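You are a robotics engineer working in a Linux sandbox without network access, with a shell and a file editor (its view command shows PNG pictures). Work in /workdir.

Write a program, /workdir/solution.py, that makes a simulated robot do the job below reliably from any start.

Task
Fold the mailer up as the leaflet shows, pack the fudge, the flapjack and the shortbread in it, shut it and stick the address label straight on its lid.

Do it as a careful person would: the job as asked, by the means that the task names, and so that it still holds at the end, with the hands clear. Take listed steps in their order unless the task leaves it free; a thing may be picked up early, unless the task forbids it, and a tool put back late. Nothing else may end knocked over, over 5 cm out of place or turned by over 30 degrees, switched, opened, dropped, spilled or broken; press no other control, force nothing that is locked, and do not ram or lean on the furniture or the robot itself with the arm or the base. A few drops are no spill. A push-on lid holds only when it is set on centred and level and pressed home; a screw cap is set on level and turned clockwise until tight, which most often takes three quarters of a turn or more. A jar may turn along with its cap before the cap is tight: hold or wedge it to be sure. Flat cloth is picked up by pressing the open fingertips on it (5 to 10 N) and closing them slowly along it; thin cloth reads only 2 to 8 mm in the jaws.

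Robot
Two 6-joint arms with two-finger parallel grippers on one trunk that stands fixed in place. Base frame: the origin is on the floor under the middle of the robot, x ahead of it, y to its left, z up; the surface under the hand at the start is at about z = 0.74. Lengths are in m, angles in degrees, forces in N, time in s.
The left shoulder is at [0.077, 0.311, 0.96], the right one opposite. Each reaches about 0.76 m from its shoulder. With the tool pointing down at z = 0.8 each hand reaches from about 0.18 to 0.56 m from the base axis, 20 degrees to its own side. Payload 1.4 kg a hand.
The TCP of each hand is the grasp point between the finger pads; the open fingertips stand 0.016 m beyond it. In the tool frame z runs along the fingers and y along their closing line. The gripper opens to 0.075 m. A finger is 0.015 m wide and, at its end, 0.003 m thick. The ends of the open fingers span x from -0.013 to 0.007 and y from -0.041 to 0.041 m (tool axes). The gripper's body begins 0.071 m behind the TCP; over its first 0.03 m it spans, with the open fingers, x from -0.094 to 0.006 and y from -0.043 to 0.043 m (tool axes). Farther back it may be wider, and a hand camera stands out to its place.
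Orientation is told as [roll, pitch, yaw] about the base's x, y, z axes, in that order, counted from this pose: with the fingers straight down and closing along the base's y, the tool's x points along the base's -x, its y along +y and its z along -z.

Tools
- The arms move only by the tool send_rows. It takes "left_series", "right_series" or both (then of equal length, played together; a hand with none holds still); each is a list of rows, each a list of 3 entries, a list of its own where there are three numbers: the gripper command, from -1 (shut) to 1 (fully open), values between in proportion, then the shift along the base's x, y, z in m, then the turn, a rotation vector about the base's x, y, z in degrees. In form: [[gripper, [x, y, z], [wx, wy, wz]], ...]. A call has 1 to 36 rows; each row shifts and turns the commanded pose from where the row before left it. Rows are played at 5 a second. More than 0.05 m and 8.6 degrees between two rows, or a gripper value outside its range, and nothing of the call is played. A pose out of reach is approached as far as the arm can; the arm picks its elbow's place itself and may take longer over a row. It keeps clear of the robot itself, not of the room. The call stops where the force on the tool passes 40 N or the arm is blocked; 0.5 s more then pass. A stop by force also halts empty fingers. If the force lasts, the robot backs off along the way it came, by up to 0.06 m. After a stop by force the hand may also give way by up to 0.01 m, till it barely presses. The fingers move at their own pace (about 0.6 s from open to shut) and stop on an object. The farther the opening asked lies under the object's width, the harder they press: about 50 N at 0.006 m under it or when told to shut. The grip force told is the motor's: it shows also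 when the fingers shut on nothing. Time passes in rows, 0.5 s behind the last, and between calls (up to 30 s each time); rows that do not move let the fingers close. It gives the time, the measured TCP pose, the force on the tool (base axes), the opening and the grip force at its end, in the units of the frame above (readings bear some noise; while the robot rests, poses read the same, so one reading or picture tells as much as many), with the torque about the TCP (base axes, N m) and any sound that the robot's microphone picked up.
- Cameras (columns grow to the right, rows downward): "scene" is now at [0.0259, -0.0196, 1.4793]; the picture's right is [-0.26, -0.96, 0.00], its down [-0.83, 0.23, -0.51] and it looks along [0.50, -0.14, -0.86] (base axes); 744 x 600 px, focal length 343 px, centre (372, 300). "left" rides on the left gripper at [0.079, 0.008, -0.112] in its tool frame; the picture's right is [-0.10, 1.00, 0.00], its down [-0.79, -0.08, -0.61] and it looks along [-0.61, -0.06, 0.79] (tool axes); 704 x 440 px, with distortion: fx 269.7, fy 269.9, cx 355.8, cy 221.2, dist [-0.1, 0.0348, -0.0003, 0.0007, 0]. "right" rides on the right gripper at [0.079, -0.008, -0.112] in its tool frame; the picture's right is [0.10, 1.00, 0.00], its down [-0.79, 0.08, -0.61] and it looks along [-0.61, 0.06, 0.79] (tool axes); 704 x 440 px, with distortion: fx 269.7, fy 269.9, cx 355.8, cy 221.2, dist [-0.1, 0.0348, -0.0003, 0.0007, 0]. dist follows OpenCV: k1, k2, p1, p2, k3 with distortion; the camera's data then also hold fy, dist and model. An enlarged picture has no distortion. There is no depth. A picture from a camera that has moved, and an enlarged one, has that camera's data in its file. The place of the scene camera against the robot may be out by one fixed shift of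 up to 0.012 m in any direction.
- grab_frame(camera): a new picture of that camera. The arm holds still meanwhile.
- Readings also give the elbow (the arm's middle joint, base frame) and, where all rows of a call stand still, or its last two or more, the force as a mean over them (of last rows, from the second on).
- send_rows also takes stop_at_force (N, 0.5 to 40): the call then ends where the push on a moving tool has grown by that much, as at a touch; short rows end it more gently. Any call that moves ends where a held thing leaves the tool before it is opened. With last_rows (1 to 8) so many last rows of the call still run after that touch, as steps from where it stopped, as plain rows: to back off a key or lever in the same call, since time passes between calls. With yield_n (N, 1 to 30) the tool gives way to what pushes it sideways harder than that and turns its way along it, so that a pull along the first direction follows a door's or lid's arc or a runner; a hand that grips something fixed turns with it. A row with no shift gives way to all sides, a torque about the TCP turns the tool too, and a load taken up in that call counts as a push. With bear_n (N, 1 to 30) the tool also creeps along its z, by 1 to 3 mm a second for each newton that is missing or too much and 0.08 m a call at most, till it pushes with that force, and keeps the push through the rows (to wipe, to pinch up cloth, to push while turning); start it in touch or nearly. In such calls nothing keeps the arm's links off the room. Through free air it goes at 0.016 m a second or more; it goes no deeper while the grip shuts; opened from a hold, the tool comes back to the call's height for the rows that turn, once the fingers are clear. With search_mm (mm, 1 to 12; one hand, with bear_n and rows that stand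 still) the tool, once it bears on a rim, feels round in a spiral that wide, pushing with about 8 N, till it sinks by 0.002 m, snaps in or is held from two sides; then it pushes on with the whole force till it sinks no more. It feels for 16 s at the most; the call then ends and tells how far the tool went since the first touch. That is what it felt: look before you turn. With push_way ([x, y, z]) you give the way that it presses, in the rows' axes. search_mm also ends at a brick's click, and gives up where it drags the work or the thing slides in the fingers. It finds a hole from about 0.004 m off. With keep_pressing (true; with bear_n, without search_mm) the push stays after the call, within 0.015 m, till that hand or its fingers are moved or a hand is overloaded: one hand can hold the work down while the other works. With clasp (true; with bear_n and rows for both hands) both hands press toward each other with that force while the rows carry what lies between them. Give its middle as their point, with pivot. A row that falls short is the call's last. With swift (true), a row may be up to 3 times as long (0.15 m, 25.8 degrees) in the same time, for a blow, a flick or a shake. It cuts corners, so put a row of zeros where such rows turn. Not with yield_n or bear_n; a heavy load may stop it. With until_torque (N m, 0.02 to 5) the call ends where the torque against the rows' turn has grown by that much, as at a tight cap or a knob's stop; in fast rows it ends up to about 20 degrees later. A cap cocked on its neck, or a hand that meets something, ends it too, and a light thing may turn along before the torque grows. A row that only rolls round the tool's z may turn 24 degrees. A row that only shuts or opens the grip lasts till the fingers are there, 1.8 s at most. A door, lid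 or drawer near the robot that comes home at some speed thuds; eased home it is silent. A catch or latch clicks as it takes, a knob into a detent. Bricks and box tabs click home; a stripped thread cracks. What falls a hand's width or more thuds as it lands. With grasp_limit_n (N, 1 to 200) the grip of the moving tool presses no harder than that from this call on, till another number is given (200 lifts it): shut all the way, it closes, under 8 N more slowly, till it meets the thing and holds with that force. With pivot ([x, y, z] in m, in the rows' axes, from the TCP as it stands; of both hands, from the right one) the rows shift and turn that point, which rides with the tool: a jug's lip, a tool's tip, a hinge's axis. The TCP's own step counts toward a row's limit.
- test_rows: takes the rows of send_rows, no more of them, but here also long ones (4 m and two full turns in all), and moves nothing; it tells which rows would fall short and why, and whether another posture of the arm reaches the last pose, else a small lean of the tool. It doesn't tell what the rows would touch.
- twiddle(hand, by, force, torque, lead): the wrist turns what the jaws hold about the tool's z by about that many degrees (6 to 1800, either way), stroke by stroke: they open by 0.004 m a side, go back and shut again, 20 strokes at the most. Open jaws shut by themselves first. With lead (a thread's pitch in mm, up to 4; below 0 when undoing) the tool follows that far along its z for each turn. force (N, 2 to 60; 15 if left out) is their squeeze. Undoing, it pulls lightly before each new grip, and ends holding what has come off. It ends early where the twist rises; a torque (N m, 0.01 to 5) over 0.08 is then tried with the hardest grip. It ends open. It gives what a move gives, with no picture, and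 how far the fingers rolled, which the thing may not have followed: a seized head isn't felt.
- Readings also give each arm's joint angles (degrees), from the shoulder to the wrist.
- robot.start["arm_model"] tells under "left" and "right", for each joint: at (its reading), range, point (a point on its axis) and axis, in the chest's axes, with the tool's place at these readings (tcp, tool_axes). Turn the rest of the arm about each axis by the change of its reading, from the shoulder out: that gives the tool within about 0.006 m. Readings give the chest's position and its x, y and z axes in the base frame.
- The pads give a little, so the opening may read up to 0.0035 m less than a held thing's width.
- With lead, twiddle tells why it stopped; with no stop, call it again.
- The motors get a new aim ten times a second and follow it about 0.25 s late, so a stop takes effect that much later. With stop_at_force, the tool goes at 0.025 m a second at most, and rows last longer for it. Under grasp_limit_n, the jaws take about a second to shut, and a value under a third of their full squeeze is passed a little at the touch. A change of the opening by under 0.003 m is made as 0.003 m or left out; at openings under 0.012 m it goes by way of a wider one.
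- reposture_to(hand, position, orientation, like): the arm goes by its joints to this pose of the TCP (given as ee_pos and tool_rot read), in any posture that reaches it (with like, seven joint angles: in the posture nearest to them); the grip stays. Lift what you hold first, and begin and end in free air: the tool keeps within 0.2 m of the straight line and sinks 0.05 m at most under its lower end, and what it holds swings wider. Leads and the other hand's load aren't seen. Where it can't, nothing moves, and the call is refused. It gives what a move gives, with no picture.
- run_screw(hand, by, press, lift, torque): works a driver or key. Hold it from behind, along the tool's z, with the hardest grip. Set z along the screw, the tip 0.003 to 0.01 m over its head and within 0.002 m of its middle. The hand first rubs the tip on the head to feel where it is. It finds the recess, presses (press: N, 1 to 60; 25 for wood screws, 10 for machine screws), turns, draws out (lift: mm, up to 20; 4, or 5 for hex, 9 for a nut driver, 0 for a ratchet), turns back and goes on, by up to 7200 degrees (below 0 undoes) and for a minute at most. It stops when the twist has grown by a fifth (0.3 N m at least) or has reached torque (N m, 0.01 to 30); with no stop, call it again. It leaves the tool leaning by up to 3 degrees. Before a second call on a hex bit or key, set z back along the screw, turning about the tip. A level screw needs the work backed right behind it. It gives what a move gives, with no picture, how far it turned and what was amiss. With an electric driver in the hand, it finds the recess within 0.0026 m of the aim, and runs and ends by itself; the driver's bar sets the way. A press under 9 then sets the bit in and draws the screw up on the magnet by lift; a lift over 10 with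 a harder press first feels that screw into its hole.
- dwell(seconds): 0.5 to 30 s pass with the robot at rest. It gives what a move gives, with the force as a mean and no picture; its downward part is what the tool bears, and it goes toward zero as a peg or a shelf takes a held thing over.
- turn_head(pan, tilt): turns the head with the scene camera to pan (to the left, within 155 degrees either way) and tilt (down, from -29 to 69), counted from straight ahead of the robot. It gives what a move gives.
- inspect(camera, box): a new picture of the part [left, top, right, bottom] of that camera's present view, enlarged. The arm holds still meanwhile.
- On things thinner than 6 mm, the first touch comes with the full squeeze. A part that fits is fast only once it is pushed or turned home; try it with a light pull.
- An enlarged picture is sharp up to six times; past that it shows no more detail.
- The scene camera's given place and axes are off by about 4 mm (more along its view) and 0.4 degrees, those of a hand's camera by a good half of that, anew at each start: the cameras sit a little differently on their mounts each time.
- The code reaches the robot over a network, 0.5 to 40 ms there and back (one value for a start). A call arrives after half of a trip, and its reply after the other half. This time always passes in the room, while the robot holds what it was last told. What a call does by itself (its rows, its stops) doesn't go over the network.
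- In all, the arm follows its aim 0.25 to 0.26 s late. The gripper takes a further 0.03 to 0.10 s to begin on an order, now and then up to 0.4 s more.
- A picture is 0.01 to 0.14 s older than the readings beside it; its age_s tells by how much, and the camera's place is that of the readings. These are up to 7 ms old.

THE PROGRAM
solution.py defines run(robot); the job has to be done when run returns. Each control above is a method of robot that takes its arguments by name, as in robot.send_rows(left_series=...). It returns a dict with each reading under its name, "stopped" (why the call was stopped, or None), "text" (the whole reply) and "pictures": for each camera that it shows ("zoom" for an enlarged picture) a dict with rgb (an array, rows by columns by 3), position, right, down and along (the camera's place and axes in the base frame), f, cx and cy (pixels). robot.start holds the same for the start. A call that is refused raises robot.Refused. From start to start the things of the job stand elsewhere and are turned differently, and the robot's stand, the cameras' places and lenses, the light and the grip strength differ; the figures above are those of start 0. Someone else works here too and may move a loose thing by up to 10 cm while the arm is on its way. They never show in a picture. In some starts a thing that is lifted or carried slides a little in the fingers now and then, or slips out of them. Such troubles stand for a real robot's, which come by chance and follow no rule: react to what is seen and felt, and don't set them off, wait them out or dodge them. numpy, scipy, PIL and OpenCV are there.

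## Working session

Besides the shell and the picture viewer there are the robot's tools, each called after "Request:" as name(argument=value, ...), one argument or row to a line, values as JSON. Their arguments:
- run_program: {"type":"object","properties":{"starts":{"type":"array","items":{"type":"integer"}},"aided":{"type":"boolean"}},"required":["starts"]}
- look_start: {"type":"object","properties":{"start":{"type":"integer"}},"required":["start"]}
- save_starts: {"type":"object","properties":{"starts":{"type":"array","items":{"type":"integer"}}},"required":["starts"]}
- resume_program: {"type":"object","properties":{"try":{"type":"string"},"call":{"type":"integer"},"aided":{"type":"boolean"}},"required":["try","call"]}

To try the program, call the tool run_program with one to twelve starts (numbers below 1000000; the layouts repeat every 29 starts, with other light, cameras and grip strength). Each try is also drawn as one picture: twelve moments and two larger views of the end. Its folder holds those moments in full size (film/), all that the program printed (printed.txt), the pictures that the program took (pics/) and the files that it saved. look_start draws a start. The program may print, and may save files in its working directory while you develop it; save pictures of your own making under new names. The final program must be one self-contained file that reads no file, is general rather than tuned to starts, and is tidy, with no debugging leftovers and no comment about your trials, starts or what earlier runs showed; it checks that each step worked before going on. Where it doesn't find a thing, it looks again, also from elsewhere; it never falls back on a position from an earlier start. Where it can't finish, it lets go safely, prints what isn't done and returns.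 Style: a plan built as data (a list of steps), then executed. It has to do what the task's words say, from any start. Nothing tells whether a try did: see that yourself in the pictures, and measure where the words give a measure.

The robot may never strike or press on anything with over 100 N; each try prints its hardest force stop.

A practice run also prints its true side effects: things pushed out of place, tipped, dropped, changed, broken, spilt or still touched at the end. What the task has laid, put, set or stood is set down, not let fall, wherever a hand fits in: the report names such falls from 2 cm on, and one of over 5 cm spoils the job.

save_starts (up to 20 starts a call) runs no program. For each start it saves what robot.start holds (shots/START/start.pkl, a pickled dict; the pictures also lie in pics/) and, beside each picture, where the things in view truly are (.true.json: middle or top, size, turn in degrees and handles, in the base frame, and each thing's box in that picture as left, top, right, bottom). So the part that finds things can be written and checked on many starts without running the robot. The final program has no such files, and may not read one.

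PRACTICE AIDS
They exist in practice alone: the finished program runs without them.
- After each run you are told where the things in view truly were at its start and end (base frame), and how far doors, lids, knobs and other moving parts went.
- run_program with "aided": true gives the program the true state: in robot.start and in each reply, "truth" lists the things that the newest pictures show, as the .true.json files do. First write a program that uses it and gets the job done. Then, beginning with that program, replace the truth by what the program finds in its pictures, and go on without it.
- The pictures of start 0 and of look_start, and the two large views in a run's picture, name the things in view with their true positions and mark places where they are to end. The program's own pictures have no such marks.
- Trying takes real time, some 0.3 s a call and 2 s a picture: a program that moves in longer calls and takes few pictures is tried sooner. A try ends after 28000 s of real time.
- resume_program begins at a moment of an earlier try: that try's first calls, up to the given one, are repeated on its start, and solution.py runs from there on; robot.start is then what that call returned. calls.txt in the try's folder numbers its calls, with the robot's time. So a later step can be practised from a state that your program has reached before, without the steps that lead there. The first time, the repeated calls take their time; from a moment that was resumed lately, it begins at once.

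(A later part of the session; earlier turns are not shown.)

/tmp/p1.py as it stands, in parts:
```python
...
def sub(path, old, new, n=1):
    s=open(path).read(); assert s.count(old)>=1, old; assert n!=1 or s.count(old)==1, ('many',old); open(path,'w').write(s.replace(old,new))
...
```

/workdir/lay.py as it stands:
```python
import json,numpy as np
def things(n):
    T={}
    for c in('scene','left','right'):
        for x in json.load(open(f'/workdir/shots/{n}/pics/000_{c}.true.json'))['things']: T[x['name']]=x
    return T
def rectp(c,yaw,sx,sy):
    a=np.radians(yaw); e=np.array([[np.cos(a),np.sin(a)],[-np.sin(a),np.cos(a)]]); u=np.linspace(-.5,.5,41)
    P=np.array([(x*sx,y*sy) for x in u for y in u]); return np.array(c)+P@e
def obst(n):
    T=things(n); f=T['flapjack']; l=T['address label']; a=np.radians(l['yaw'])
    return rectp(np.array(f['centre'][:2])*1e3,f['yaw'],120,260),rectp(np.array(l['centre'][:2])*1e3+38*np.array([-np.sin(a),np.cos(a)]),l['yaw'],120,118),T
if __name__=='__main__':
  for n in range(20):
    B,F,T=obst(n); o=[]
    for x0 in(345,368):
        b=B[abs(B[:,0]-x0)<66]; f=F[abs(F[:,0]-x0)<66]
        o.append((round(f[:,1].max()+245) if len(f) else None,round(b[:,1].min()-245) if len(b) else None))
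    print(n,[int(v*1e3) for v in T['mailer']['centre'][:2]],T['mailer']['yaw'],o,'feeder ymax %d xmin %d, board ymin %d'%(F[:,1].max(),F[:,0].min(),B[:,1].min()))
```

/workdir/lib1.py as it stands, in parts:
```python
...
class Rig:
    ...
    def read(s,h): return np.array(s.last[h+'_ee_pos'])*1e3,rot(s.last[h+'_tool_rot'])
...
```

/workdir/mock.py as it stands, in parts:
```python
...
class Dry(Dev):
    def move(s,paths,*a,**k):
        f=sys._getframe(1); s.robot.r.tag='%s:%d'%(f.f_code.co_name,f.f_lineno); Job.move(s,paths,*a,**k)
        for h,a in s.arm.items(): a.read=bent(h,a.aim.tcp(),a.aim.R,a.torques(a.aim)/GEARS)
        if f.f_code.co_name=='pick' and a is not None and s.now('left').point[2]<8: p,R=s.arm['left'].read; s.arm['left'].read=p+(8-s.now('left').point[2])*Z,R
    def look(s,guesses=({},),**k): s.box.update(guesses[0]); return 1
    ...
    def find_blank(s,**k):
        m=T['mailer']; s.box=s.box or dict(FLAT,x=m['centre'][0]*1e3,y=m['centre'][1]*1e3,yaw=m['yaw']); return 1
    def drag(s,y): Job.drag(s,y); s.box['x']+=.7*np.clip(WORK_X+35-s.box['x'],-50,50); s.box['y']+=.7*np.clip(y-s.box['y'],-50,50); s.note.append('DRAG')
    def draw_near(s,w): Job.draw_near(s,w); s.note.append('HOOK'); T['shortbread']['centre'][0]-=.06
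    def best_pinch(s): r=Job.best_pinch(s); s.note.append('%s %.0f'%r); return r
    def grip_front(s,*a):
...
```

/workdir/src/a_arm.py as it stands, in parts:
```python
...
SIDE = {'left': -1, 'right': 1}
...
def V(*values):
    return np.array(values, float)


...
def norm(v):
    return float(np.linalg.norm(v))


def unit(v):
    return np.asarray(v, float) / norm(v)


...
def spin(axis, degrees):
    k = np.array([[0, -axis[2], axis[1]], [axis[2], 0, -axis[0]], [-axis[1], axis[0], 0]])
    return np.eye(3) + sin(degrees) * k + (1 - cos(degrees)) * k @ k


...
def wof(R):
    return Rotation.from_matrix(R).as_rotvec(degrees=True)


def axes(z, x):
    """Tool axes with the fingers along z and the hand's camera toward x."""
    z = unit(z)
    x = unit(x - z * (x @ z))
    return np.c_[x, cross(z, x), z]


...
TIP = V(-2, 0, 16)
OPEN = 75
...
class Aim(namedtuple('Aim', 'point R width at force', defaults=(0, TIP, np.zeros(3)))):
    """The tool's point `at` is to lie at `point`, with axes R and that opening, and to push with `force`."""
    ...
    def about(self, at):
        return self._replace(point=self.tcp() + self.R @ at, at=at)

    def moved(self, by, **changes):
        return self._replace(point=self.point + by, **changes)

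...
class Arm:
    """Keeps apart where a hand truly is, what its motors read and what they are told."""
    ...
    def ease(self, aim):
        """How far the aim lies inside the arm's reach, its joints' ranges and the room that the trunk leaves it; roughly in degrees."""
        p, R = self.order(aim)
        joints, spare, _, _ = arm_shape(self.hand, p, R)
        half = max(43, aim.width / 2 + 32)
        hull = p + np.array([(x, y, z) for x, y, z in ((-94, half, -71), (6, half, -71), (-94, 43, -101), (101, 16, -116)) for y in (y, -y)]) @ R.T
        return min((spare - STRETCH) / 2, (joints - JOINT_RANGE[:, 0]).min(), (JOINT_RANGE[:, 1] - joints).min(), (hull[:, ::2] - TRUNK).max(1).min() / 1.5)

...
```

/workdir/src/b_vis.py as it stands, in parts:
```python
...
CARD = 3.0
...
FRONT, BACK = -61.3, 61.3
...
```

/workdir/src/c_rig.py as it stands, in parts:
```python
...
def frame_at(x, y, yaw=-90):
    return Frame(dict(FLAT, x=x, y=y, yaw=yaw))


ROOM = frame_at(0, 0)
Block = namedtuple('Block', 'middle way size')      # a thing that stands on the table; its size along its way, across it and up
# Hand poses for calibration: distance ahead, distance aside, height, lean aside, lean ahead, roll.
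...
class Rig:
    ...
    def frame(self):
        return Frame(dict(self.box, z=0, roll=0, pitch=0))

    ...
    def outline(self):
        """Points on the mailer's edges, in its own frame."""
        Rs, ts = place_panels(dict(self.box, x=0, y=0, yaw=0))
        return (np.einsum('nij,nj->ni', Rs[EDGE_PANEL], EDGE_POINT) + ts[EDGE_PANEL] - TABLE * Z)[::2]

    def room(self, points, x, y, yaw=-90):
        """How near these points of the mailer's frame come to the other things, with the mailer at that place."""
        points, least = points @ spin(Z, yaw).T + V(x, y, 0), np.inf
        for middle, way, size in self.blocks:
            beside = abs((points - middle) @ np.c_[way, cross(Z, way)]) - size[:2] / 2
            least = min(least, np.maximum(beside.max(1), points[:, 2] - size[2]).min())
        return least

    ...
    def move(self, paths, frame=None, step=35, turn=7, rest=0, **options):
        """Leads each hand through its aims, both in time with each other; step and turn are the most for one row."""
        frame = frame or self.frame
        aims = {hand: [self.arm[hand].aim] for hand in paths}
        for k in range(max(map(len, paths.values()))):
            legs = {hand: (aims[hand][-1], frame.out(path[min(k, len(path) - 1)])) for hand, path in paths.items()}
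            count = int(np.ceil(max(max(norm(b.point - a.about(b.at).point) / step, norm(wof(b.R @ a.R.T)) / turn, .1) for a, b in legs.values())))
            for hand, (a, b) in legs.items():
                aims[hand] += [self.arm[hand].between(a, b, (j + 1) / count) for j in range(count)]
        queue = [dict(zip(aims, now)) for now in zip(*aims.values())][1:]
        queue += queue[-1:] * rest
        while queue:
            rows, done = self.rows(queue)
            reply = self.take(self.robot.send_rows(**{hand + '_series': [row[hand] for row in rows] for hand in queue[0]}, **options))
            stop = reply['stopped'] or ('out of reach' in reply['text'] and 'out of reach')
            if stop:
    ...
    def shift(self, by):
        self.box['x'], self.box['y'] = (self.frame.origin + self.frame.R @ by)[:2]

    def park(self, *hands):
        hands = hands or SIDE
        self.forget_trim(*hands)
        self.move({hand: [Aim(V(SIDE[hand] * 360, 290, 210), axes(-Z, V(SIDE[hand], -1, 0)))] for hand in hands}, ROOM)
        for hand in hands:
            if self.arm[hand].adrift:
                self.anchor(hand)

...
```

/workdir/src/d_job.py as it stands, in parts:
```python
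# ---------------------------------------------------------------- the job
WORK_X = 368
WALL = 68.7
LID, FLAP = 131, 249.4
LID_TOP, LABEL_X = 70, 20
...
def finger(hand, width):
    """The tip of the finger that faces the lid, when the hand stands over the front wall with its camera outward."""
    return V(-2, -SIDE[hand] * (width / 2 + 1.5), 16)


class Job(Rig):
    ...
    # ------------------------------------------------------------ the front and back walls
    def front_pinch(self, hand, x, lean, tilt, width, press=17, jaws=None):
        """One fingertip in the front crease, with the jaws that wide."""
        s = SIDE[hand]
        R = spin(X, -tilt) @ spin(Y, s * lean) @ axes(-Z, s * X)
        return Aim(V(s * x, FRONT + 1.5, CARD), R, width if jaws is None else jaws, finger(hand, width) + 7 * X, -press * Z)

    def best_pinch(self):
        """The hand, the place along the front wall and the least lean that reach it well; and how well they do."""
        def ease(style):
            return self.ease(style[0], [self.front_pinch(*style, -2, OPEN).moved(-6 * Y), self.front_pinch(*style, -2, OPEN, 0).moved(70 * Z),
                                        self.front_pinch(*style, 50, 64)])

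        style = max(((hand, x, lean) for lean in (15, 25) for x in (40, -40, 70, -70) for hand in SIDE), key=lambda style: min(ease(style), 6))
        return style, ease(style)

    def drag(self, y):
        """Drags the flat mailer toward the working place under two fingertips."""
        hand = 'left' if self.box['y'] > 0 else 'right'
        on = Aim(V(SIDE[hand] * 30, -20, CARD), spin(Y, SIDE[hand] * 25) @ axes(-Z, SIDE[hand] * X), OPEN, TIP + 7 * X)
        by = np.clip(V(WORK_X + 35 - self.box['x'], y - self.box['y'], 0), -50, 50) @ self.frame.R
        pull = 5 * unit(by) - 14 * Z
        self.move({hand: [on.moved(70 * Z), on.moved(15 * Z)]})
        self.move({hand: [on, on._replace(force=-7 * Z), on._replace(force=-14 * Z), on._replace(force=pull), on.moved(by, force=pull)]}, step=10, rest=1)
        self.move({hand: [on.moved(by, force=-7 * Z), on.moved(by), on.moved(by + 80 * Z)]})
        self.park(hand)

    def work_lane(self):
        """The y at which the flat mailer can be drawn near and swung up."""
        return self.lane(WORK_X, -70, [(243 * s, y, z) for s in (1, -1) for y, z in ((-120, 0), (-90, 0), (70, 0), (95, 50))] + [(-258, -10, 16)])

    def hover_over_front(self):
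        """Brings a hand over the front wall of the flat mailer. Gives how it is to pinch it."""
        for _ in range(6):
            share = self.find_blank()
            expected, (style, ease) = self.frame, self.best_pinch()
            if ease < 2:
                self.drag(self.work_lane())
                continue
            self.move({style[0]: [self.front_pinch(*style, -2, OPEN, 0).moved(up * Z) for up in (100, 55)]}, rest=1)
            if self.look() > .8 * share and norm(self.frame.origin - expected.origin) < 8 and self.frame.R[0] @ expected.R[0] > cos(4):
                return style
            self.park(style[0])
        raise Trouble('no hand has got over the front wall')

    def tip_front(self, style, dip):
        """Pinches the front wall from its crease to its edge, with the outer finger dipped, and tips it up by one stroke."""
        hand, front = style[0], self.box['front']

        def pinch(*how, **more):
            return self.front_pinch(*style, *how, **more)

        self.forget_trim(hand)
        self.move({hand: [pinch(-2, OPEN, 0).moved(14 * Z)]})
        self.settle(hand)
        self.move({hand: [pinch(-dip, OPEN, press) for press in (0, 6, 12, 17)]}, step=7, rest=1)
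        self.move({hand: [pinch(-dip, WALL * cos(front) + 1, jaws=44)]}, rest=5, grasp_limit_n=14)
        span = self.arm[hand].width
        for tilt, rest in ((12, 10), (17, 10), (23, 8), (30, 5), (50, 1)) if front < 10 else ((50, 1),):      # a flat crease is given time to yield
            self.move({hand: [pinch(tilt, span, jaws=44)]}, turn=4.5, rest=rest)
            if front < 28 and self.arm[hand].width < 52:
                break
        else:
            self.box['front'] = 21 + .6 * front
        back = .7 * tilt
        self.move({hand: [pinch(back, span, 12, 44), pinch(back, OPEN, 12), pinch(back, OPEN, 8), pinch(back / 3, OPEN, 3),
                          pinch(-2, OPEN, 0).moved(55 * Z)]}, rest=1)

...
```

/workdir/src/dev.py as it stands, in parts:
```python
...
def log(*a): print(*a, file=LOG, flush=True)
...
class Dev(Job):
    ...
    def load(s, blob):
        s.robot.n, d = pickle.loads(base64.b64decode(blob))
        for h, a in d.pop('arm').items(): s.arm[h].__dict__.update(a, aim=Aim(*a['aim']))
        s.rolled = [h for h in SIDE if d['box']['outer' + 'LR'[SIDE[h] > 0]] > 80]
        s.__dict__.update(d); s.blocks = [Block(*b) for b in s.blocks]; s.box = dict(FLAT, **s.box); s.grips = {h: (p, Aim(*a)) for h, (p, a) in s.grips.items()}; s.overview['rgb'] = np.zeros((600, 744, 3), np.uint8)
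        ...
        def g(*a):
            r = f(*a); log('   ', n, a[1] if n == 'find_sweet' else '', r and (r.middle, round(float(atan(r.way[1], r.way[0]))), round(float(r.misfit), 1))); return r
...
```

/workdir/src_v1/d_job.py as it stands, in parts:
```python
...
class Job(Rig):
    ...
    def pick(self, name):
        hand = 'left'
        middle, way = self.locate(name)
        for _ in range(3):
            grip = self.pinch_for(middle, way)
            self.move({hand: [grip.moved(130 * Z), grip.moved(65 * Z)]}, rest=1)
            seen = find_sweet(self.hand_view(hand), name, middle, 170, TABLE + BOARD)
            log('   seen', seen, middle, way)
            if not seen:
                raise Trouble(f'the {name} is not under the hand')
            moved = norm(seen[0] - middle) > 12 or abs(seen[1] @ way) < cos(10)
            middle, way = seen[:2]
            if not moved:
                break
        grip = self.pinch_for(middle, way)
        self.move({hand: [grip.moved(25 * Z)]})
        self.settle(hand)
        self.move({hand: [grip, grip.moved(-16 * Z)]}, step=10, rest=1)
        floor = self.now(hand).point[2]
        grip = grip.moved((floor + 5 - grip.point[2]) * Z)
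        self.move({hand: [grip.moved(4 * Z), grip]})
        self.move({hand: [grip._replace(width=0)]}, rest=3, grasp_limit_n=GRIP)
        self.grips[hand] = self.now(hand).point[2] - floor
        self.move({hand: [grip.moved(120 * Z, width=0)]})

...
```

```bash
cd /workdir && cat /tmp/p1.py && cp -r src src_v4 && python3 - <<'E'
exec(open('/tmp/p1.py').read())
sub(C,"""            count = int(np.ceil(max(max(norm(b.point - a.about(b.at).point) / step, norm(wof(b.R @ a.R.T)) / turn, .1) for a, b in legs.values())))
""","""            count = int(np.ceil(max(max(norm(b.point - a.about(b.at).point) / step, norm(wof(b.R @ a.R.T)) / turn, ramp(a, b), .1) for a, b in legs.values())))
""")
sub(C,"""ROOM = frame_at(0, 0)
""","""def ramp(a, b):
    \"\"\"The rows over which a push is built up, so that the hand touches gently.\"\"\"
    return (min(norm(b.force), 9) - norm(a.force)) / 2.3


ROOM = frame_at(0, 0)
""")
E
cat > e.py <<'E'
TRIES=2
LAST=1
def drag(g,by,press,pull,tilt=0):
    hand='left' if g.box['y']>0 else 'right'
    on = Aim(V(SIDE[hand] * 30, -20, CARD), spin(X,-tilt)@spin(Y, SIDE[hand] * 25) @ axes(-Z, SIDE[hand] * X), OPEN, TIP + 7 * X)
    f = pull * unit(by) - press * Z
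    log('DRAG',by,press,pull)
    g.move({hand: [on.moved(70 * Z), on.moved(15 * Z)]})
    g.move({hand: [on, on._replace(force=-press * Z), on._replace(force=f), on.moved(by, force=f)]}, step=10, rest=1)
    g.move({hand: [on.moved(by, force=-press * Z), on.moved(by), on.moved(by + 80 * Z)]})
    g.park(hand); g.find_blank()
def shove(g,by,press,pull,tilt,lean):
    hand='left' if g.box['y']>0 else 'right'
    on = Aim(V(0, -142, 0), spin(X,-tilt)@spin(Y, SIDE[hand] * lean) @ axes(-Z, -Y), OPEN, TIP)
    f = pull * unit(by) - press * Z
    log('SHOVE',by,press,pull,g.ease(hand,[on,on.moved(by),on.moved(60*Z)]))
    g.move({hand: [on.moved(90 * Z), on.moved(15 * Z)]})
    g.move({hand: [on, on._replace(force=-press * Z), on._replace(force=f), on.moved(by, force=f)]}, step=10, rest=1)
    g.move({hand: [on.moved(by, force=-press * Z), on.moved(by), on.moved(by + 80 * Z)]})
    g.park(hand); g.find_blank()
def main(g):
    g.find_blank()
    drag(g,V(0,50,0),7,5)
    drag(g,V(0,-50,0),7,5)
    drag(g,V(0,50,0),10,8)
    drag(g,V(0,-40,0),5,4)
    shove(g,V(0,60,0),4,3,5,0)
E
./mk 087_start11 00 && python3 - <<'E'
import sys,pickle
exec(open('/workdir/src/a_arm.py').read())
st=pickle.load(open('shots/0/start.pkl','rb'))
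for hand in SIDE:
  a=Arm(hand,st); s=SIDE[hand]
  for (x,y,yaw) in ((342,-106,-85),(353,26,-94),(325,14,-120),(335,-140,-68),(342,-12,-87),(300,-50,-90)):
    R0=spin(Z,yaw); o=[]
    for cam in (-Y,Y):
      for tilt in (-10,0,10,20,35):
        R=R0@spin(X,-tilt)@axes(-Z,cam)
        p=V(x,y,740)+R0@V(0,-142,0)
        o.append('%4.0f'%min(a.ease(Aim(p+d,R,OPEN)) for d in (0*Z,60*Z,R0@(60*Y))))
    print(hand,x,y,yaw,*o)
E
```

```text
import re
def sub(path, old, new, n=1):
    s=open(path).read(); assert s.count(old)>=1, old; assert n!=1 or s.count(old)==1, ('many',old); open(path,'w').write(s.replace(old,new))
A,C,D='src/a_arm.py','src/c_rig.py','src/d_job.py'
resume 087_start11 31
left 342 -106 -85  -11    2   12    2   -1  -40  -28  -18  -11    0
left 353 26 -94  -11    2   13   20   11  -40  -28  -18   -8  -15
left 325 14 -120  -11   -2    6   15    7  -38  -28  -27  -31  -35
left 335 -140 -68  -11    1    1   -3  -12  -40  -28  -18  -11   -3
left 342 -12 -87  -11    2   13   20   12  -40  -28  -18  -11   -4
left 300 -50 -90  -19   -9    1   11   15  -40  -28  -18  -11   -5
right 342 -106 -85  -11    2   13   20   21  -40  -28  -20  -16  -24
right 353 26 -94  -11    2   13   20    7  -40  -28  -18   -9   -3
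right 325 14 -120  -11   -2    6   15   25  -40  -28  -18  -11   -3
right 335 -140 -68  -11    2   13   20   21  -38  -35  -38  -40  -43
right 342 -12 -87  -11    2   13   20   12  -40  -28  -18  -10  -12
right 300 -50 -90  -19   -9    1   11   25  -40  -28  -18  -11   -9
```

```bash
cd /workdir && sed -i 's/shove(g,V(0,60,0),4,3,5,0)/shove(g,V(0,60,0),4,3,18,0)/' e.py && ./mk 087_start11 00
```

```text
resume 087_start11 31
```

Request:
resume_program(
  try="087_start11",
  call=31,
  aided=true,
)

```text
start 11: the program ran to its end; ended at 77 s after 32 calls; force stops 0; side effects: none; picture: runs/088_start11/film.png
truly, at the start (base frame, m): mailer middle [0.342, -0.106, 0.741], turned -85.0 degrees; fudge middle [0.335, 0.254, 0.756], turned -86.0 degrees; mailer inside top [0.346, -0.106, 0.743], turned -85.0 degrees; flapjack middle [0.422, 0.264, 0.756], turned -83.0 degrees; shortbread middle [0.508, 0.275, 0.756], turned -80.0 degrees; address label middle [0.362, -0.491, 0.815], turned -59.0 degrees; orange t-shirt middle [0.321, 0.461, 0.751], its own corners (two of the hem, then the upper outer ends) [[0.44, 0.485, 0.753], [0.438, 0.42, 0.749], [0.352, 0.391, 0.749], [0.353, 0.534, 0.751]], the middle of its top edge [0.446, 0.464, 0.748], 27% lying open; mailer front wall middle [0.246, -0.114, 0.741], turned to 0.0 degrees (shut 90.0, open 0.0); mailer right front ear middle [0.257, -0.236, 0.741], turned to -0.0 degrees (shut 90.0, open 0.0); mailer right outer wall middle [0.352, -0.239, 0.741], turned to 0.0 degrees (shut 90.0, open 0.0); mailer right wall top middle [0.355, -0.277, 0.741], turned to 0.0 degrees (shut 90.0, open 0.0); mailer back wall middle [0.438, -0.099, 0.741], turned to -0.0 degrees (shut 90.0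, open 0.0); mailer right back ear middle [0.446, -0.221, 0.741], turned to 0.0 degrees (shut 90.0, open 0.0); mailer right inner wall middle [0.358, -0.314, 0.741], turned to 0.0 degrees (shut 90.0, open 0.0); mailer left front ear middle [0.237, 0.008, 0.741], turned to -0.0 degrees (shut 90.0, open 0.0); mailer left outer wall middle [0.331, 0.026, 0.741], turned to 0.0 degrees (shut 90.0, open 0.0)
truly, at the end (base frame, m): mailer middle [0.391, -0.1, 0.742], turned -85.0 degrees; fudge middle [0.335, 0.254, 0.756], turned -86.0 degrees; mailer inside top [0.395, -0.099, 0.743], turned -85.0 degrees; flapjack middle [0.422, 0.264, 0.756], turned -83.0 degrees; shortbread middle [0.508, 0.275, 0.756], turned -80.0 degrees; address label middle [0.362, -0.491, 0.815], turned -59.0 degrees; label feeder middle [0.394, -0.471, 0.777], turned -59.0 degrees; orange t-shirt middle [0.321, 0.461, 0.751], its own corners (two of the hem, then the upper outer ends) [[0.44, 0.485, 0.753], [0.438, 0.42, 0.749], [0.352, 0.391, 0.749], [0.353, 0.534, 0.751]], the middle of its top edge [0.446, 0.464, 0.748], 27% lying open; mailer right inner wall middle [0.408, -0.307, 0.742], turned to 0.0 degrees (shut 90.0, open 0.0); mailer right front ear middle [0.306, -0.229, 0.742], turned to 0.1 degrees (shut 90.0, open 0.0); mailer right wall top middle [0.405, -0.27, 0.742], turned to 0.0 degrees (shut 90.0, open 0.0); mailer right outer wall middle [0.402, -0.232, 0.742], turned to 0.0 degrees (shut 90.0, open 0.0); home bakes board middle [0.422, 0.264, 0.744], turned -83.0 degrees; mailer right back ear middle [0.495, -0.214, 0.742], turned to 0.0 degrees (shut 90.0, open 0.0); mailer front wall middle [0.295, -0.107, 0.742], turned to -0.1 degrees (shut 90.0, open 0.0); mailer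 left inner wall middle [0.374, 0.108, 0.742], turned to 0.0 degrees (shut 90.0, open 0.0)
truly, parts that move: mailer front wall turns from 90 (shut) to 0 (open) degrees: 0 at the start, -0.1 to 0.1 on the way, -0.1 at the end; mailer right front ear turns from 90 (shut) to 0 (open) degrees: -0 at the start, -0 to 0.1 on the way, 0.1 at the end; mailer right outer wall turns from 90 (shut) to 0 (open) degrees: 0 at the start, 0 to 0 on the way, 0 at the end; mailer right wall top turns from 90 (shut) to 0 (open) degrees: 0 at the start, 0 to 0 on the way, 0 at the end; mailer back wall turns from 90 (shut) to 0 (open) degrees: -0 at the start, -0 to -0 on the way, 0 at the end; mailer right back ear turns from 90 (shut) to 0 (open) degrees: 0 at the start, 0 to 0 on the way, 0 at the end; mailer right inner wall turns from 90 (shut) to 0 (open) degrees: 0 at the start, 0 to 0 on the way, 0 at the end; mailer left front ear turns from 90 (shut) to 0 (open) degrees: -0 at the start, -0 to 0.1 on the way, 0.1 at the end
```

```bash
cd /workdir && ./lf 088 'park' | head -40
```

```text
/workdir/runs/088_start11
 fit (334.0 -110.6|-85.8) q0.69 
DRAG [0 50 0] 7 5
34 30s drag:1818 r [2.3 -0.4 2.7][0.3 -0.1 -0.2] F[0 0 2] w74.9/0 M(342 -106 0|-85) 
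35 34s drag:1819 r [5.9 -0.4 -0.2][-0.1 -1.4 -0.3] F[0 -4 6] w74.9/1 M(367 -103 0|-84) 
36 35s drag:1820 r [1.8 1.2 -4 ][-0.2 -0.7 -0.1] F[0 0 -6] w74.9/0 M(367 -103 1|-84) 
 fit (359.0 -107.6|-84.7) q0.69 
DRAG [0 -50 0] 7 5
40 40s drag:1818 r [2.8 3.2 2.8][0.3 -0.2 -0.2] F[0 0 3] w74.9/0 M(367 -103 1|-84) 
41 44s drag:1819 r [-0 3.2 -0.1][0 0.8 -0.8] F[0 5 7] w74.6/0 M(333 -106 0|-86) 
42 45s drag:1820 r [1.4 -1.4 -1.6][-0.4 -0.4 -0.1] F[1 0 -4] w74.9/0 M(333 -106 1|-86) 
 fit (325.0 -109.9|-86.7) q0.69 
DRAG [0 50 0] 10 8
46 50s drag:1818 r [1.5 2.3 1.9][0.3 -0.1 -0.4] F[1 -1 3] w74.9/0 M(333 -106 1|-86) 
47 54s drag:1819 r [7.3 13.8 2 ][2.8 -1.4 -0.1] F[1 -5 7] w74.9/1 M(366 -103 0|-85) 
48 55s drag:1820 r [3.8 0.6 -3.3][-0.4 -0.6 0.2] F[0 -1 -3] w74.9/0 M(366 -102 1|-85) 
 fit (358.5 -106.4|-85.1) q0.69 
DRAG [0 -40 0] 5 4
52 60s drag:1818 r [3.2 3.4 2.3][0.4 -0.2 -0.3] F[0 0 2] w74.6/0 M(366 -102 1|-85) 
53 63s drag:1819 r [-0.7 3.6 0.3][0.2 0.7 -0.5] F[1 5 4] w74.6/0 M(342 -102 0|-86) 
54 64s drag:1820 r [-0.1 -1.9 -2.5][-0.5 0.3 0 ] F[0 6 -3] w74.6/0 M(341 -102 0|-86) 
 fit (333.6 -106.3|-86.2) q0.69 
SHOVE [0 60 0] 4 3 19.831096372665495
58 70s shove:1827 r [-0.5 2.6 1.9][0.5 0.2 0.3] F[2 -1 4] w74.9/0 M(341 -102 0|-86) 
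59 73s shove:1828 r [4.3 -5.2 3.4][-1.1 -0.7 0.5] F[0 -4 4] w74.9/0 M(391 -100 1|-85) 
60 74s shove:1829 r [3.1 -2.3 -4.2][-0.6 -0.2 0.3] F[-1 1 -3] w74.9/0 M(391 -100 1|-85) 
 fit (383.2 -103.9|-85.8) q0.69 
```

```bash
cd /workdir && python3 - <<'E'
exec(open('/tmp/p1.py').read())
s=open(D).read()
a=s.index("    def front_pinch("); b=s.index("    def work_lane(")
s=s[:a]+'''    def front_pinch(self, hand, x, lean, tilt, width, press=17, jaws=None):
        """One fingertip in the front crease, with the jaws that wide. Closing jaws also push on the wall's edge."""
        s = SIDE[hand]
        R = spin(X, -tilt) @ spin(Y, s * lean) @ axes(-Z, s * X)
        return Aim(V(s * x, FRONT + 1.5, CARD), R, jaws or width, finger(hand, width) + 7 * X, press * V(0, PUSH * bool(jaws), -1))

    def best_pinch(self, frame):
        """The hand, the place along the front wall and the least lean that reach it well; and how well they do."""
        def ease(style):
            return self.ease(style[0], [self.front_pinch(*style, -3, OPEN).moved(-6 * Y), self.front_pinch(*style, -2, OPEN, 0).moved(70 * Z),
                                        self.front_pinch(*style, 50, 64, jaws=44)], frame)

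        style = max(((hand, x, lean) for lean in (15, 25) for x in (40, -40, 70, -70) for hand in SIDE), key=lambda style: min(ease(style), 8))
        return style, ease(style)

    def nudge(self):
        """Brings the front wall into easier reach: pushes the flat mailer off by its edge, or drags it under two fingertips."""
        points, yaw = self.outline(), self.box['yaw']

        def cost(by):
            x, y, _ = self.frame.origin + self.frame.R @ by
            return max(0, 10 - self.room(points, x, y, yaw)) - min(self.best_pinch(frame_at(x, y, yaw))[1], 10) + norm(by) / 20

        by = min([far * V(aside, 1, 0) for far in (25, 40, 60) for aside in (0, .3, -.3)] + [V(-30, 0, 0), V(30, 0, 0), V(0, -30, 0)], key=cost)
        hand = 'left' if self.box['y'] > 0 else 'right'
        if by[1] > 0:
            on, by, press = Aim(V(0, -142, 0), spin(X, -18) @ axes(-Z, -Y), OPEN), by + 10 * Y, 4
        else:
            on, by, press = Aim(V(SIDE[hand] * 30, -20, CARD), spin(Y, SIDE[hand] * 25) @ axes(-Z, SIDE[hand] * X), OPEN, TIP + 7 * X), 2 * by, 7
        pull = press * (.7 * unit(by) - Z)
        self.move({hand: [on.moved(90 * Z), on.moved(15 * Z)]})
        self.move({hand: [on, on._replace(force=-press * Z), on._replace(force=pull), on.moved(by, force=pull)]}, step=10, rest=1)
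        self.move({hand: [on.moved(by, force=-press * Z), on.moved(by), on.moved(by + 90 * Z)]})
        self.park(hand)

'''+s[b:]
open(D,'w').write(s)
sub(D,"""        for _ in range(6):
            share = self.find_blank()
            expected, (style, ease) = self.frame, self.best_pinch()
            if ease < 2:
                self.drag(self.work_lane())
""","""        for wanted in (5, 4, 3, 2, 1, 1):
            share = self.find_blank()
            expected, (style, ease) = self.frame, self.best_pinch(self.frame)
            if ease < wanted:
                self.nudge()
""")
sub(D,"for press in (0, 6, 12, 17)]}, step=7","for press in (0, 9, 13, 17)]}, step=7")
sub(D,"grasp_limit_n=14)","grasp_limit_n=GRIP)")
sub(D,"WORK_X = 368\n","WORK_X = 368\nPUSH, GRIP = .3, 16\n")
sub('mock.py',"""    def drag(s,y): Job.drag(s,y); s.box['x']+=.7*np.clip(WORK_X+35-s.box['x'],-50,50); s.box['y']+=.7*np.clip(y-s.box['y'],-50,50); s.note.append('DRAG')
""","""    def nudge(s):
        s.by=None; Job.nudge(s); b=s.by-10*Y if s.by[1]>0 else s.by/2; s.shift(b); s.note.append('NUDGE%s room%.0f'%(b[:2],s.room(s.outline(),s.box['x'],s.box['y'],s.box['yaw'])))
""")
sub('mock.py',"Job.move(s,paths,*a,**k)\n","Job.move(s,paths,*a,**k)\n        if f.f_code.co_name=='nudge': s.by=f.f_locals['by']\n")
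sub('mock.py',"def best_pinch(s): r=Job.best_pinch(s); s.note.append('%s %.0f'%r); return r","""def best_pinch(s,f):
        r=Job.best_pinch(s,f)
        if sys._getframe(1).f_code.co_name!='cost': s.note.append('%s %.0f'%r)
        return r""")
E
printf 'TRIES=2\nLAST=1\n' > e.py; ./mk; ./mall 200
```

```text
0 52s ('left', 40, 25) 15
1 51s ('right', 70, 15) 12
2 51s ('right', -70, 15) 5
3 61s ('left', -70, 15) 4; NUDGE[ 0. 25.] room24; ('left', -40, 15) 11
4 51s ('left', 40, 15) 13
5 51s ('right', -40, 15) 14
6 52s ('left', -40, 15) 14
7 59s ('left', 70, 25) -2; NUDGE[12. 40.] room12; ('right', 40, 15) 12
8 62s ('left', -70, 15) -14; NUDGE[ 0. 60.] room35; ('left', 40, 25) 11
     nudge:969 r plate=-3
9 51s ('right', -40, 25) 22
10 61s ('right', -40, 15) -8; NUDGE[12. 40.] room16; ('right', 70, 15) 9
11 60s ('right', 70, 25) -16; NUDGE[12. 40.] room27; ('right', 70, 25) 9
     nudge:969 r plate=-1
12 51s ('left', 40, 15) 19
13 52s ('left', 70, 15) 16
14 51s ('right', -40, 15) 16
15 59s ('right', 70, 25) -8; NUDGE[ 0. 25.] room42; ('right', 70, 25) 7
16 63s ('right', -70, 15) 3; NUDGE[-30.   0.] room28; ('right', -70, 15) 4
17 61s ('right', -70, 25) -0; NUDGE[ 0. 40.] room45; ('right', 40, 15) 10
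18 61s ('left', -40, 15) -6; NUDGE[12. 40.] room41; ('left', 40, 25) 10
19 51s ('right', 40, 25) 8
```

```bash
cd /workdir && python3 - <<'E'
exec(open('/tmp/p1.py').read())
sub(D,"self.move({hand: [on.moved(90 * Z), on.moved(15 * Z)]})","self.move({hand: [on.moved(V(0, 30, 120)), on.moved(15 * Z)]})")
E
./mk; python3 mock.py 8 11 15 16
```

```text
8 62s ('left', -70, 15) -14; NUDGE[ 0. 60.] room35; ('left', 40, 25) 11
     nudge:969 r plate=-3
11 60s ('right', 70, 25) -16; NUDGE[12. 40.] room27; ('right', 70, 25) 9
     nudge:969 r plate=-1
15 59s ('right', 70, 25) -8; NUDGE[ 0. 25.] room42; ('right', 70, 25) 7
16 63s ('right', -70, 15) 3; NUDGE[-30.   0.] room28; ('right', -70, 15) 4
```

Request:
run_program(
  starts=[10,11,2,5],
  aided=true,
)

```text
start 10: the program ran to its end; ended at 122 s after 94 calls; force stops 2, the hardest at 40 N; side effects: none; picture: runs/089_start10/film.png
truly, at the start (base frame, m): mailer middle [0.353, 0.026, 0.741], turned -94.0 degrees; fudge middle [0.323, 0.333, 0.756], turned -92.0 degrees; mailer inside top [0.357, 0.026, 0.743], turned -94.0 degrees; flapjack middle [0.41, 0.334, 0.756], turned -89.0 degrees; shortbread middle [0.497, 0.336, 0.756], turned -86.0 degrees; address label middle [0.333, -0.325, 0.815], turned -107.0 degrees; mailer front wall middle [0.258, 0.032, 0.741], turned to 0.0 degrees (shut 90.0, open 0.0); mailer right front ear middle [0.25, -0.09, 0.741], turned to -0.0 degrees (shut 90.0, open 0.0); mailer right outer wall middle [0.344, -0.107, 0.741], turned to 0.0 degrees (shut 90.0, open 0.0); mailer right wall top middle [0.341, -0.145, 0.741], turned to 0.0 degrees (shut 90.0, open 0.0); mailer left front ear middle [0.267, 0.155, 0.741], turned to -0.0 degrees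 (shut 90.0, open 0.0); mailer back wall middle [0.449, 0.019, 0.741], turned to -0.0 degrees (shut 90.0, open 0.0); mailer right inner wall middle [0.339, -0.182, 0.741], turned to 0.0 degrees (shut 90.0, open 0.0); mailer right back ear middle [0.439, -0.103, 0.741], turned to 0.0 degrees (shut 90.0, open 0.0); orange t-shirt middle [0.321, 0.561, 0.751], its own corners (two of the hem, then the upper outer ends) [[0.44, 0.585, 0.753], [0.438, 0.52, 0.749], [0.352, 0.491, 0.749], [0.353, 0.634, 0.751]], the middle of its top edge [0.446, 0.564, 0.748], 27% lying open; mailer left outer wall middle [0.362, 0.159, 0.741], turned to 0.0 degrees (shut 90.0, open 0.0)
truly, at the end (base frame, m): mailer middle [0.427, 0.012, 0.742], turned -94.0 degrees; fudge middle [0.323, 0.333, 0.756], turned -92.0 degrees; mailer inside top [0.431, 0.012, 0.743], turned -94.0 degrees; flapjack middle [0.41, 0.334, 0.756], turned -89.0 degrees; shortbread middle [0.497, 0.336, 0.756], turned -86.0 degrees; address label middle [0.333, -0.325, 0.815], turned -107.0 degrees; label feeder middle [0.37, -0.336, 0.777], turned -107.0 degrees; home bakes board middle [0.41, 0.334, 0.744], turned -89.0 degrees; orange t-shirt middle [0.321, 0.561, 0.751], its own corners (two of the hem, then the upper outer ends) [[0.44, 0.585, 0.753], [0.438, 0.52, 0.749], [0.352, 0.491, 0.749], [0.353, 0.634, 0.751]], the middle of its top edge [0.446, 0.564, 0.748], 27% lying open; mailer left inner wall middle [0.44, 0.22, 0.742], turned to -0.0 degrees (shut 90.0, open 0.0); mailer right inner wall middle [0.413, -0.196, 0.742], turned to -0.1 degrees (shut 90.0, open 0.0); mailer left front ear middle [0.343, 0.14, 0.754], turned to 0.1 degrees (shut 90.0, open 0.0); mailer left wall top middle [0.438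, 0.182, 0.742], turned to -0.0 degrees (shut 90.0, open 0.0); mailer right wall top middle [0.416, -0.159, 0.742], turned to -0.1 degrees (shut 90.0, open 0.0); mailer right front ear middle [0.327, -0.105, 0.754], turned to 0.2 degrees (shut 90.0, open 0.0); mailer left outer wall middle [0.435, 0.145, 0.742], turned to 0.0 degrees (shut 90.0, open 0.0)
truly, parts that move: mailer front wall turns from 90 (shut) to 0 (open) degrees: 0 at the start, -0.1 to 32.6 on the way, 21.2 at the end; mailer right front ear turns from 90 (shut) to 0 (open) degrees: -0 at the start, -0 to 0.2 on the way, 0.2 at the end; mailer right outer wall turns from 90 (shut) to 0 (open) degrees: 0 at the start, 0 to 0.3 on the way, 0.1 at the end; mailer right wall top turns from 90 (shut) to 0 (open) degrees: 0 at the start, -0.1 to 0 on the way, -0.1 at the end; mailer left front ear turns from 90 (shut) to 0 (open) degrees: -0 at the start, -0 to 0.1 on the way, 0.1 at the end; mailer back wall turns from 90 (shut) to 0 (open) degrees: -0 at the start, -0.2 to -0 on the way, -0.1 at the end; mailer right inner wall turns from 90 (shut) to 0 (open) degrees: 0 at the start, -0.1 to 0 on the way, -0.1 at the end; mailer right back ear turns from 90 (shut) to 0 (open) degrees: 0 at the start, 0 to 0.2 on the way, 0.2 at the end
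Trying to raise the front wall: the arm was stopped: stopped in row 6 (right hand): the force on the tool passed its limit at 40 N (the readings are from after the stop); the commanded pose is now the measured one.
Trying to raise the front wall: the arm was stopped: stopped in row 13 (left hand): the force on the tool passed its limit at 40 N (the readings are from after the stop); the commanded pose is now the measured one.

start 11: the program ran to its end; ended at 91 s after 79 calls; force stops 2, the hardest at 40 N; side effects: none; picture: runs/089_start11/film.png
truly, at the start (base frame, m): mailer middle [0.342, -0.106, 0.741], turned -85.0 degrees; fudge middle [0.335, 0.254, 0.756], turned -86.0 degrees; mailer inside top [0.346, -0.106, 0.743], turned -85.0 degrees; flapjack middle [0.422, 0.264, 0.756], turned -83.0 degrees; shortbread middle [0.508, 0.275, 0.756], turned -80.0 degrees; address label middle [0.362, -0.491, 0.815], turned -59.0 degrees; orange t-shirt middle [0.321, 0.461, 0.751], its own corners (two of the hem, then the upper outer ends) [[0.44, 0.485, 0.753], [0.438, 0.42, 0.749], [0.352, 0.391, 0.749], [0.353, 0.534, 0.751]], the middle of its top edge [0.446, 0.464, 0.748], 27% lying open; mailer front wall middle [0.246, -0.114, 0.741], turned to 0.0 degrees (shut 90.0, open 0.0); mailer right front ear middle [0.257, -0.236, 0.741], turned to -0.0 degrees (shut 90.0, open 0.0); mailer right outer wall middle [0.352, -0.239, 0.741], turned to 0.0 degrees (shut 90.0, open 0.0); mailer right wall top middle [0.355, -0.277, 0.741], turned to 0.0 degrees (shut 90.0, open 0.0); mailer back wall middle [0.438, -0.099, 0.741], turned to -0.0 degrees (shut 90.0, open 0.0); mailer right back ear middle [0.446, -0.221, 0.741],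 turned to 0.0 degrees (shut 90.0, open 0.0); mailer right inner wall middle [0.358, -0.314, 0.741], turned to 0.0 degrees (shut 90.0, open 0.0); mailer left front ear middle [0.237, 0.008, 0.741], turned to -0.0 degrees (shut 90.0, open 0.0); mailer left outer wall middle [0.331, 0.026, 0.741], turned to 0.0 degrees (shut 90.0, open 0.0)
truly, at the end (base frame, m): mailer middle [0.434, -0.113, 0.742], turned -88.0 degrees; fudge middle [0.335, 0.254, 0.756], turned -86.0 degrees; mailer inside top [0.438, -0.113, 0.743], turned -88.0 degrees; flapjack middle [0.422, 0.264, 0.756], turned -83.0 degrees; shortbread middle [0.508, 0.275, 0.756], turned -80.0 degrees; address label middle [0.362, -0.491, 0.815], turned -59.0 degrees; orange t-shirt middle [0.321, 0.461, 0.751], its own corners (two of the hem, then the upper outer ends) [[0.44, 0.485, 0.753], [0.438, 0.42, 0.749], [0.352, 0.391, 0.749], [0.353, 0.534, 0.751]], the middle of its top edge [0.446, 0.464, 0.748], 27% lying open; label feeder middle [0.394, -0.471, 0.777], turned -59.0 degrees; mailer right front ear middle [0.348, -0.239, 0.759], turned to 0.1 degrees (shut 90.0, open 0.0); mailer right inner wall middle [0.441, -0.321, 0.742], turned to 0.0 degrees (shut 90.0, open 0.0); home bakes board middle [0.422, 0.264, 0.744], turned -83.0 degrees; mailer right wall top middle [0.44, -0.284, 0.742], turned to -0.0 degrees (shut 90.0, open 0.0); mailer right outer wall middle [0.439, -0.246, 0.742], turned to 0.0 degrees (shut 90.0, open 0.0); mailer front wall middle [0.344, -0.116, 0.759], turned to 31.2 degrees (shut 90.0, open 0.0); mailer right back ear middle [0.533, -0.233, 0.742], turned to 0.0 degrees (shut 90.0, open 0.0); mailer left inner wall middle [0.428, 0.095, 0.742], turned to 0.0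 degrees (shut 90.0, open 0.0)
truly, parts that move: mailer front wall turns from 90 (shut) to 0 (open) degrees: 0 at the start, -0.1 to 63.4 on the way, 31.2 at the end; mailer right front ear turns from 90 (shut) to 0 (open) degrees: -0 at the start, -0 to 0.1 on the way, 0.1 at the end; mailer right outer wall turns from 90 (shut) to 0 (open) degrees: 0 at the start, 0 to 0.5 on the way, 0 at the end; mailer right wall top turns from 90 (shut) to 0 (open) degrees: 0 at the start, 0 to 0 on the way, -0 at the end; mailer back wall turns from 90 (shut) to 0 (open) degrees: -0 at the start, -0.1 to -0 on the way, -0 at the end; mailer right back ear turns from 90 (shut) to 0 (open) degrees: 0 at the start, 0 to 0 on the way, 0 at the end; mailer right inner wall turns from 90 (shut) to 0 (open) degrees: 0 at the start, 0 to 0 on the way, 0 at the end; mailer left front ear turns from 90 (shut) to 0 (open) degrees: -0 at the start, -0 to 0.1 on the way, 0.1 at the end
Trying to raise the front wall: the arm was stopped: stopped in row 6 (right hand): the force on the tool passed its limit at 40 N (the readings are from after the stop); the commanded pose is now the measured one.
Trying to raise the front wall: the arm was stopped: stopped in row 13 (right hand): the force on the tool passed its limit at 40 N (the readings are from after the stop); the commanded pose is now the measured one.

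start 2: the program ran to its end; ended at 113 s after 90 calls; force stops 1, the hardest at 40 N; side effects: none; picture: runs/089_start2/film.png
truly, at the start (base frame, m): mailer middle [0.441, -0.147, 0.741], turned -88.0 degrees; fudge middle [0.406, 0.218, 0.756], turned -101.0 degrees; mailer inside top [0.445, -0.147, 0.743], turned -88.0 degrees; flapjack middle [0.493, 0.206, 0.756], turned -98.0 degrees; shortbread middle [0.579, 0.194, 0.756], turned -95.0 degrees; address label middle [0.461, -0.51, 0.815], turned -57.0 degrees; mailer front wall middle [0.346, -0.15, 0.741], turned to 0.0 degrees (shut 90.0, open 0.0); mailer right front ear middle [0.351, -0.273, 0.741], turned to -0.0 degrees (shut 90.0, open 0.0); mailer right outer wall middle [0.446, -0.28, 0.741], turned to 0.0 degrees (shut 90.0, open 0.0); mailer right wall top middle [0.447, -0.318, 0.741], turned to 0.0 degrees (shut 90.0, open 0.0); mailer left front ear middle [0.342, -0.028, 0.741], turned to -0.0 degrees (shut 90.0, open 0.0); mailer right inner wall middle [0.449, -0.355, 0.741], turned to 0.0 degrees (shut 90.0, open 0.0); orange t-shirt middle [0.42, 0.411, 0.751], its own corners (two of the hem, then the upper outer ends) [[0.54, 0.435, 0.753], [0.538, 0.37, 0.749], [0.452, 0.341, 0.749], [0.453, 0.484, 0.751]], the middle of its top edge [0.546, 0.414, 0.748], 27% lying open; mailer back wall middle [0.537, -0.144, 0.741], turned to -0.0 degrees (shut 90.0, open 0.0); mailer right back ear middle [0.54, -0.266, 0.741], turned to 0.0 degrees (shut 90.0, open 0.0); mailer left outer wall middle [0.437, -0.014, 0.741], turned to 0.0 degrees (shut 90.0, open 0.0)
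truly, at the end (base frame, m): mailer middle [0.489, -0.135, 0.742], turned -89.0 degrees; fudge middle [0.406, 0.218, 0.756], turned -101.0 degrees; mailer inside top [0.493, -0.135, 0.743], turned -89.0 degrees; flapjack middle [0.493, 0.206, 0.756], turned -98.0 degrees; shortbread middle [0.579, 0.194, 0.756], turned -95.0 degrees; address label middle [0.461, -0.51, 0.815], turned -57.0 degrees; mailer right front ear middle [0.405, -0.259, 0.765], turned to 0.1 degrees (shut 90.0, open 0.0); mailer front wall middle [0.403, -0.136, 0.765], turned to 44.1 degrees (shut 90.0, open 0.0); mailer right outer wall middle [0.491, -0.268, 0.742], turned to 0.1 degrees (shut 90.0, open 0.0); mailer right wall top middle [0.491, -0.306, 0.742], turned to -0.0 degrees (shut 90.0, open 0.0); mailer right inner wall middle [0.492, -0.343, 0.742], turned to -0.0 degrees (shut 90.0, open 0.0); mailer left front ear middle [0.402, -0.014, 0.765], turned to 0.0 degrees (shut 90.0, open 0.0); mailer right back ear middle [0.585, -0.257, 0.742], turned to 0.2 degrees (shut 90.0, open 0.0); mailer back wall middle [0.585, -0.134, 0.742], turned to -0.0 degrees (shut 90.0, open 0.0); mailer left outer wall middle [0.488, -0.002, 0.742], turned to 0.1 degrees (shut 90.0, open 0.0); orange t-shirt middle [0.42, 0.411, 0.751], its own corners (two of the hem, then the upper outer ends) [[0.54, 0.435, 0.753], [0.538, 0.37, 0.749], [0.452, 0.341, 0.749], [0.453, 0.484, 0.751]], the middle of its top edge [0.546, 0.414, 0.748], 27% lying open
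truly, parts that move: mailer front wall turns from 90 (shut) to 0 (open) degrees: 0 at the start, -0.1 to 86.3 on the way, 44.1 at the end; mailer right front ear turns from 90 (shut) to 0 (open) degrees: -0 at the start, -0 to 0.1 on the way, 0.1 at the end; mailer right outer wall turns from 90 (shut) to 0 (open) degrees: 0 at the start, 0 to 0.1 on the way, 0.1 at the end; mailer right wall top turns from 90 (shut) to 0 (open) degrees: 0 at the start, 0 to 0 on the way, -0 at the end; mailer left front ear turns from 90 (shut) to 0 (open) degrees: -0 at the start, -0 to -0 on the way, 0 at the end; mailer right inner wall turns from 90 (shut) to 0 (open) degrees: 0 at the start, 0 to 0 on the way, -0 at the end; mailer back wall turns from 90 (shut) to 0 (open) degrees: -0 at the start, -0.2 to 0.9 on the way, -0 at the end; mailer right back ear turns from 90 (shut) to 0 (open) degrees: 0 at the start, 0 to 0.2 on the way, 0.2 at the end
Trying to raise the front wall: the arm was stopped: stopped in row 11 (right hand): the force on the tool passed its limit at 40 N (the readings are from after the stop); the commanded pose is now the measured one.

start 5: the program ran to its end; ended at 82 s after 64 calls; force stops 0; side effects: none; picture: runs/089_start5/film.png
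truly, at the start (base frame, m): mailer middle [0.383, -0.176, 0.741], turned -106.0 degrees; fudge middle [0.341, 0.196, 0.756], turned -85.0 degrees; mailer inside top [0.387, -0.177, 0.743], turned -106.0 degrees; flapjack middle [0.428, 0.209, 0.756], turned -82.0 degrees; shortbread middle [0.514, 0.221, 0.756], turned -79.0 degrees; address label middle [0.402, -0.502, 0.815], turned -90.0 degrees; mailer right outer wall middle [0.347, -0.304, 0.741], turned to 0.0 degrees (shut 90.0, open 0.0); mailer back wall middle [0.476, -0.203, 0.741], turned to -0.0 degrees (shut 90.0, open 0.0); mailer front wall middle [0.291, -0.15, 0.741], turned to 0.0 degrees (shut 90.0, open 0.0); mailer right back ear middle [0.441, -0.32, 0.741], turned to 0.0 degrees (shut 90.0, open 0.0); mailer right wall top middle [0.336, -0.34, 0.741], turned to 0.0 degrees (shut 90.0, open 0.0); mailer right front ear middle [0.258, -0.268, 0.741], turned to -0.0 degrees (shut 90.0, open 0.0); orange t-shirt middle [0.32, 0.411, 0.751], its own corners (two of the hem, then the upper outer ends) [[0.44, 0.435, 0.753], [0.438, 0.37, 0.749], [0.352, 0.341, 0.749], [0.353, 0.484, 0.751]], the middle of its top edge [0.446, 0.414, 0.748], 27% lying open; mailer right inner wall middle [0.326, -0.376, 0.741], turned to 0.0 degrees (shut 90.0, open 0.0); mailer left outer wall middle [0.42, -0.048, 0.741], turned to 0.0 degrees (shut 90.0, open 0.0); mailer lid middle [0.566, -0.228, 0.741], turned to -0.0 degrees (shut 90.0, open 0.0)
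truly, at the end (base frame, m): mailer middle [0.381, -0.176, 0.742], turned -105.0 degrees; fudge middle [0.341, 0.196, 0.756], turned -85.0 degrees; mailer inside top [0.385, -0.177, 0.743], turned -105.0 degrees; flapjack middle [0.428, 0.209, 0.756], turned -82.0 degrees; shortbread middle [0.514, 0.221, 0.756], turned -79.0 degrees; address label middle [0.402, -0.502, 0.815], turned -90.0 degrees; mailer front wall middle [0.3, -0.154, 0.767], turned to 49.2 degrees (shut 90.0, open 0.0); mailer left front ear middle [0.333, -0.036, 0.767], turned to 0.0 degrees (shut 90.0, open 0.0); mailer left outer wall middle [0.416, -0.048, 0.742], turned to 0.1 degrees (shut 90.0, open 0.0); mailer right front ear middle [0.268, -0.272, 0.767], turned to -0.0 degrees (shut 90.0, open 0.0); mailer left wall top middle [0.426, -0.011, 0.742], turned to -0.1 degrees (shut 90.0, open 0.0); mailer left inner wall middle [0.436, 0.025, 0.742], turned to -0.1 degrees (shut 90.0, open 0.0); orange t-shirt middle [0.32, 0.411, 0.751], its own corners (two of the hem, then the upper outer ends) [[0.44, 0.435, 0.753], [0.438, 0.37, 0.749], [0.352, 0.341, 0.749], [0.353, 0.484, 0.751]], the middle of its top edge [0.446, 0.414, 0.748], 27% lying open; mailer back wall middle [0.474, -0.201, 0.742], turned to -0.0 degrees (shut 90.0, open 0.0); mailer right outer wall middle [0.346, -0.304, 0.742], turned to 0.1 degrees (shut 90.0, open 0.0); mailer left back ear middle [0.504, -0.083, 0.742], turned to 0.0 degrees (shut 90.0, open 0.0)
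truly, parts that move: mailer right outer wall turns from 90 (shut) to 0 (open) degrees: 0 at the start, 0 to 0.5 on the way, 0.1 at the end; mailer back wall turns from 90 (shut) to 0 (open) degrees: -0 at the start, -0.1 to 0.4 on the way, -0 at the end; mailer front wall turns from 90 (shut) to 0 (open) degrees: 0 at the start, 0 to 97.9 on the way, 49.2 at the end; mailer right back ear turns from 90 (shut) to 0 (open) degrees: 0 at the start, 0 to 0 on the way, 0 at the end; mailer right wall top turns from 90 (shut) to 0 (open) degrees: 0 at the start, -0.1 to 0 on the way, -0.1 at the end; mailer right front ear turns from 90 (shut) to 0 (open) degrees: -0 at the start, -0 to -0 on the way, -0 at the end; mailer right inner wall turns from 90 (shut) to 0 (open) degrees: 0 at the start, 0 to 0 on the way, 0 at the end; mailer left outer wall turns from 90 (shut) to 0 (open) degrees: 0 at the start, 0 to 0.4 on the way, 0.1 at the end
```

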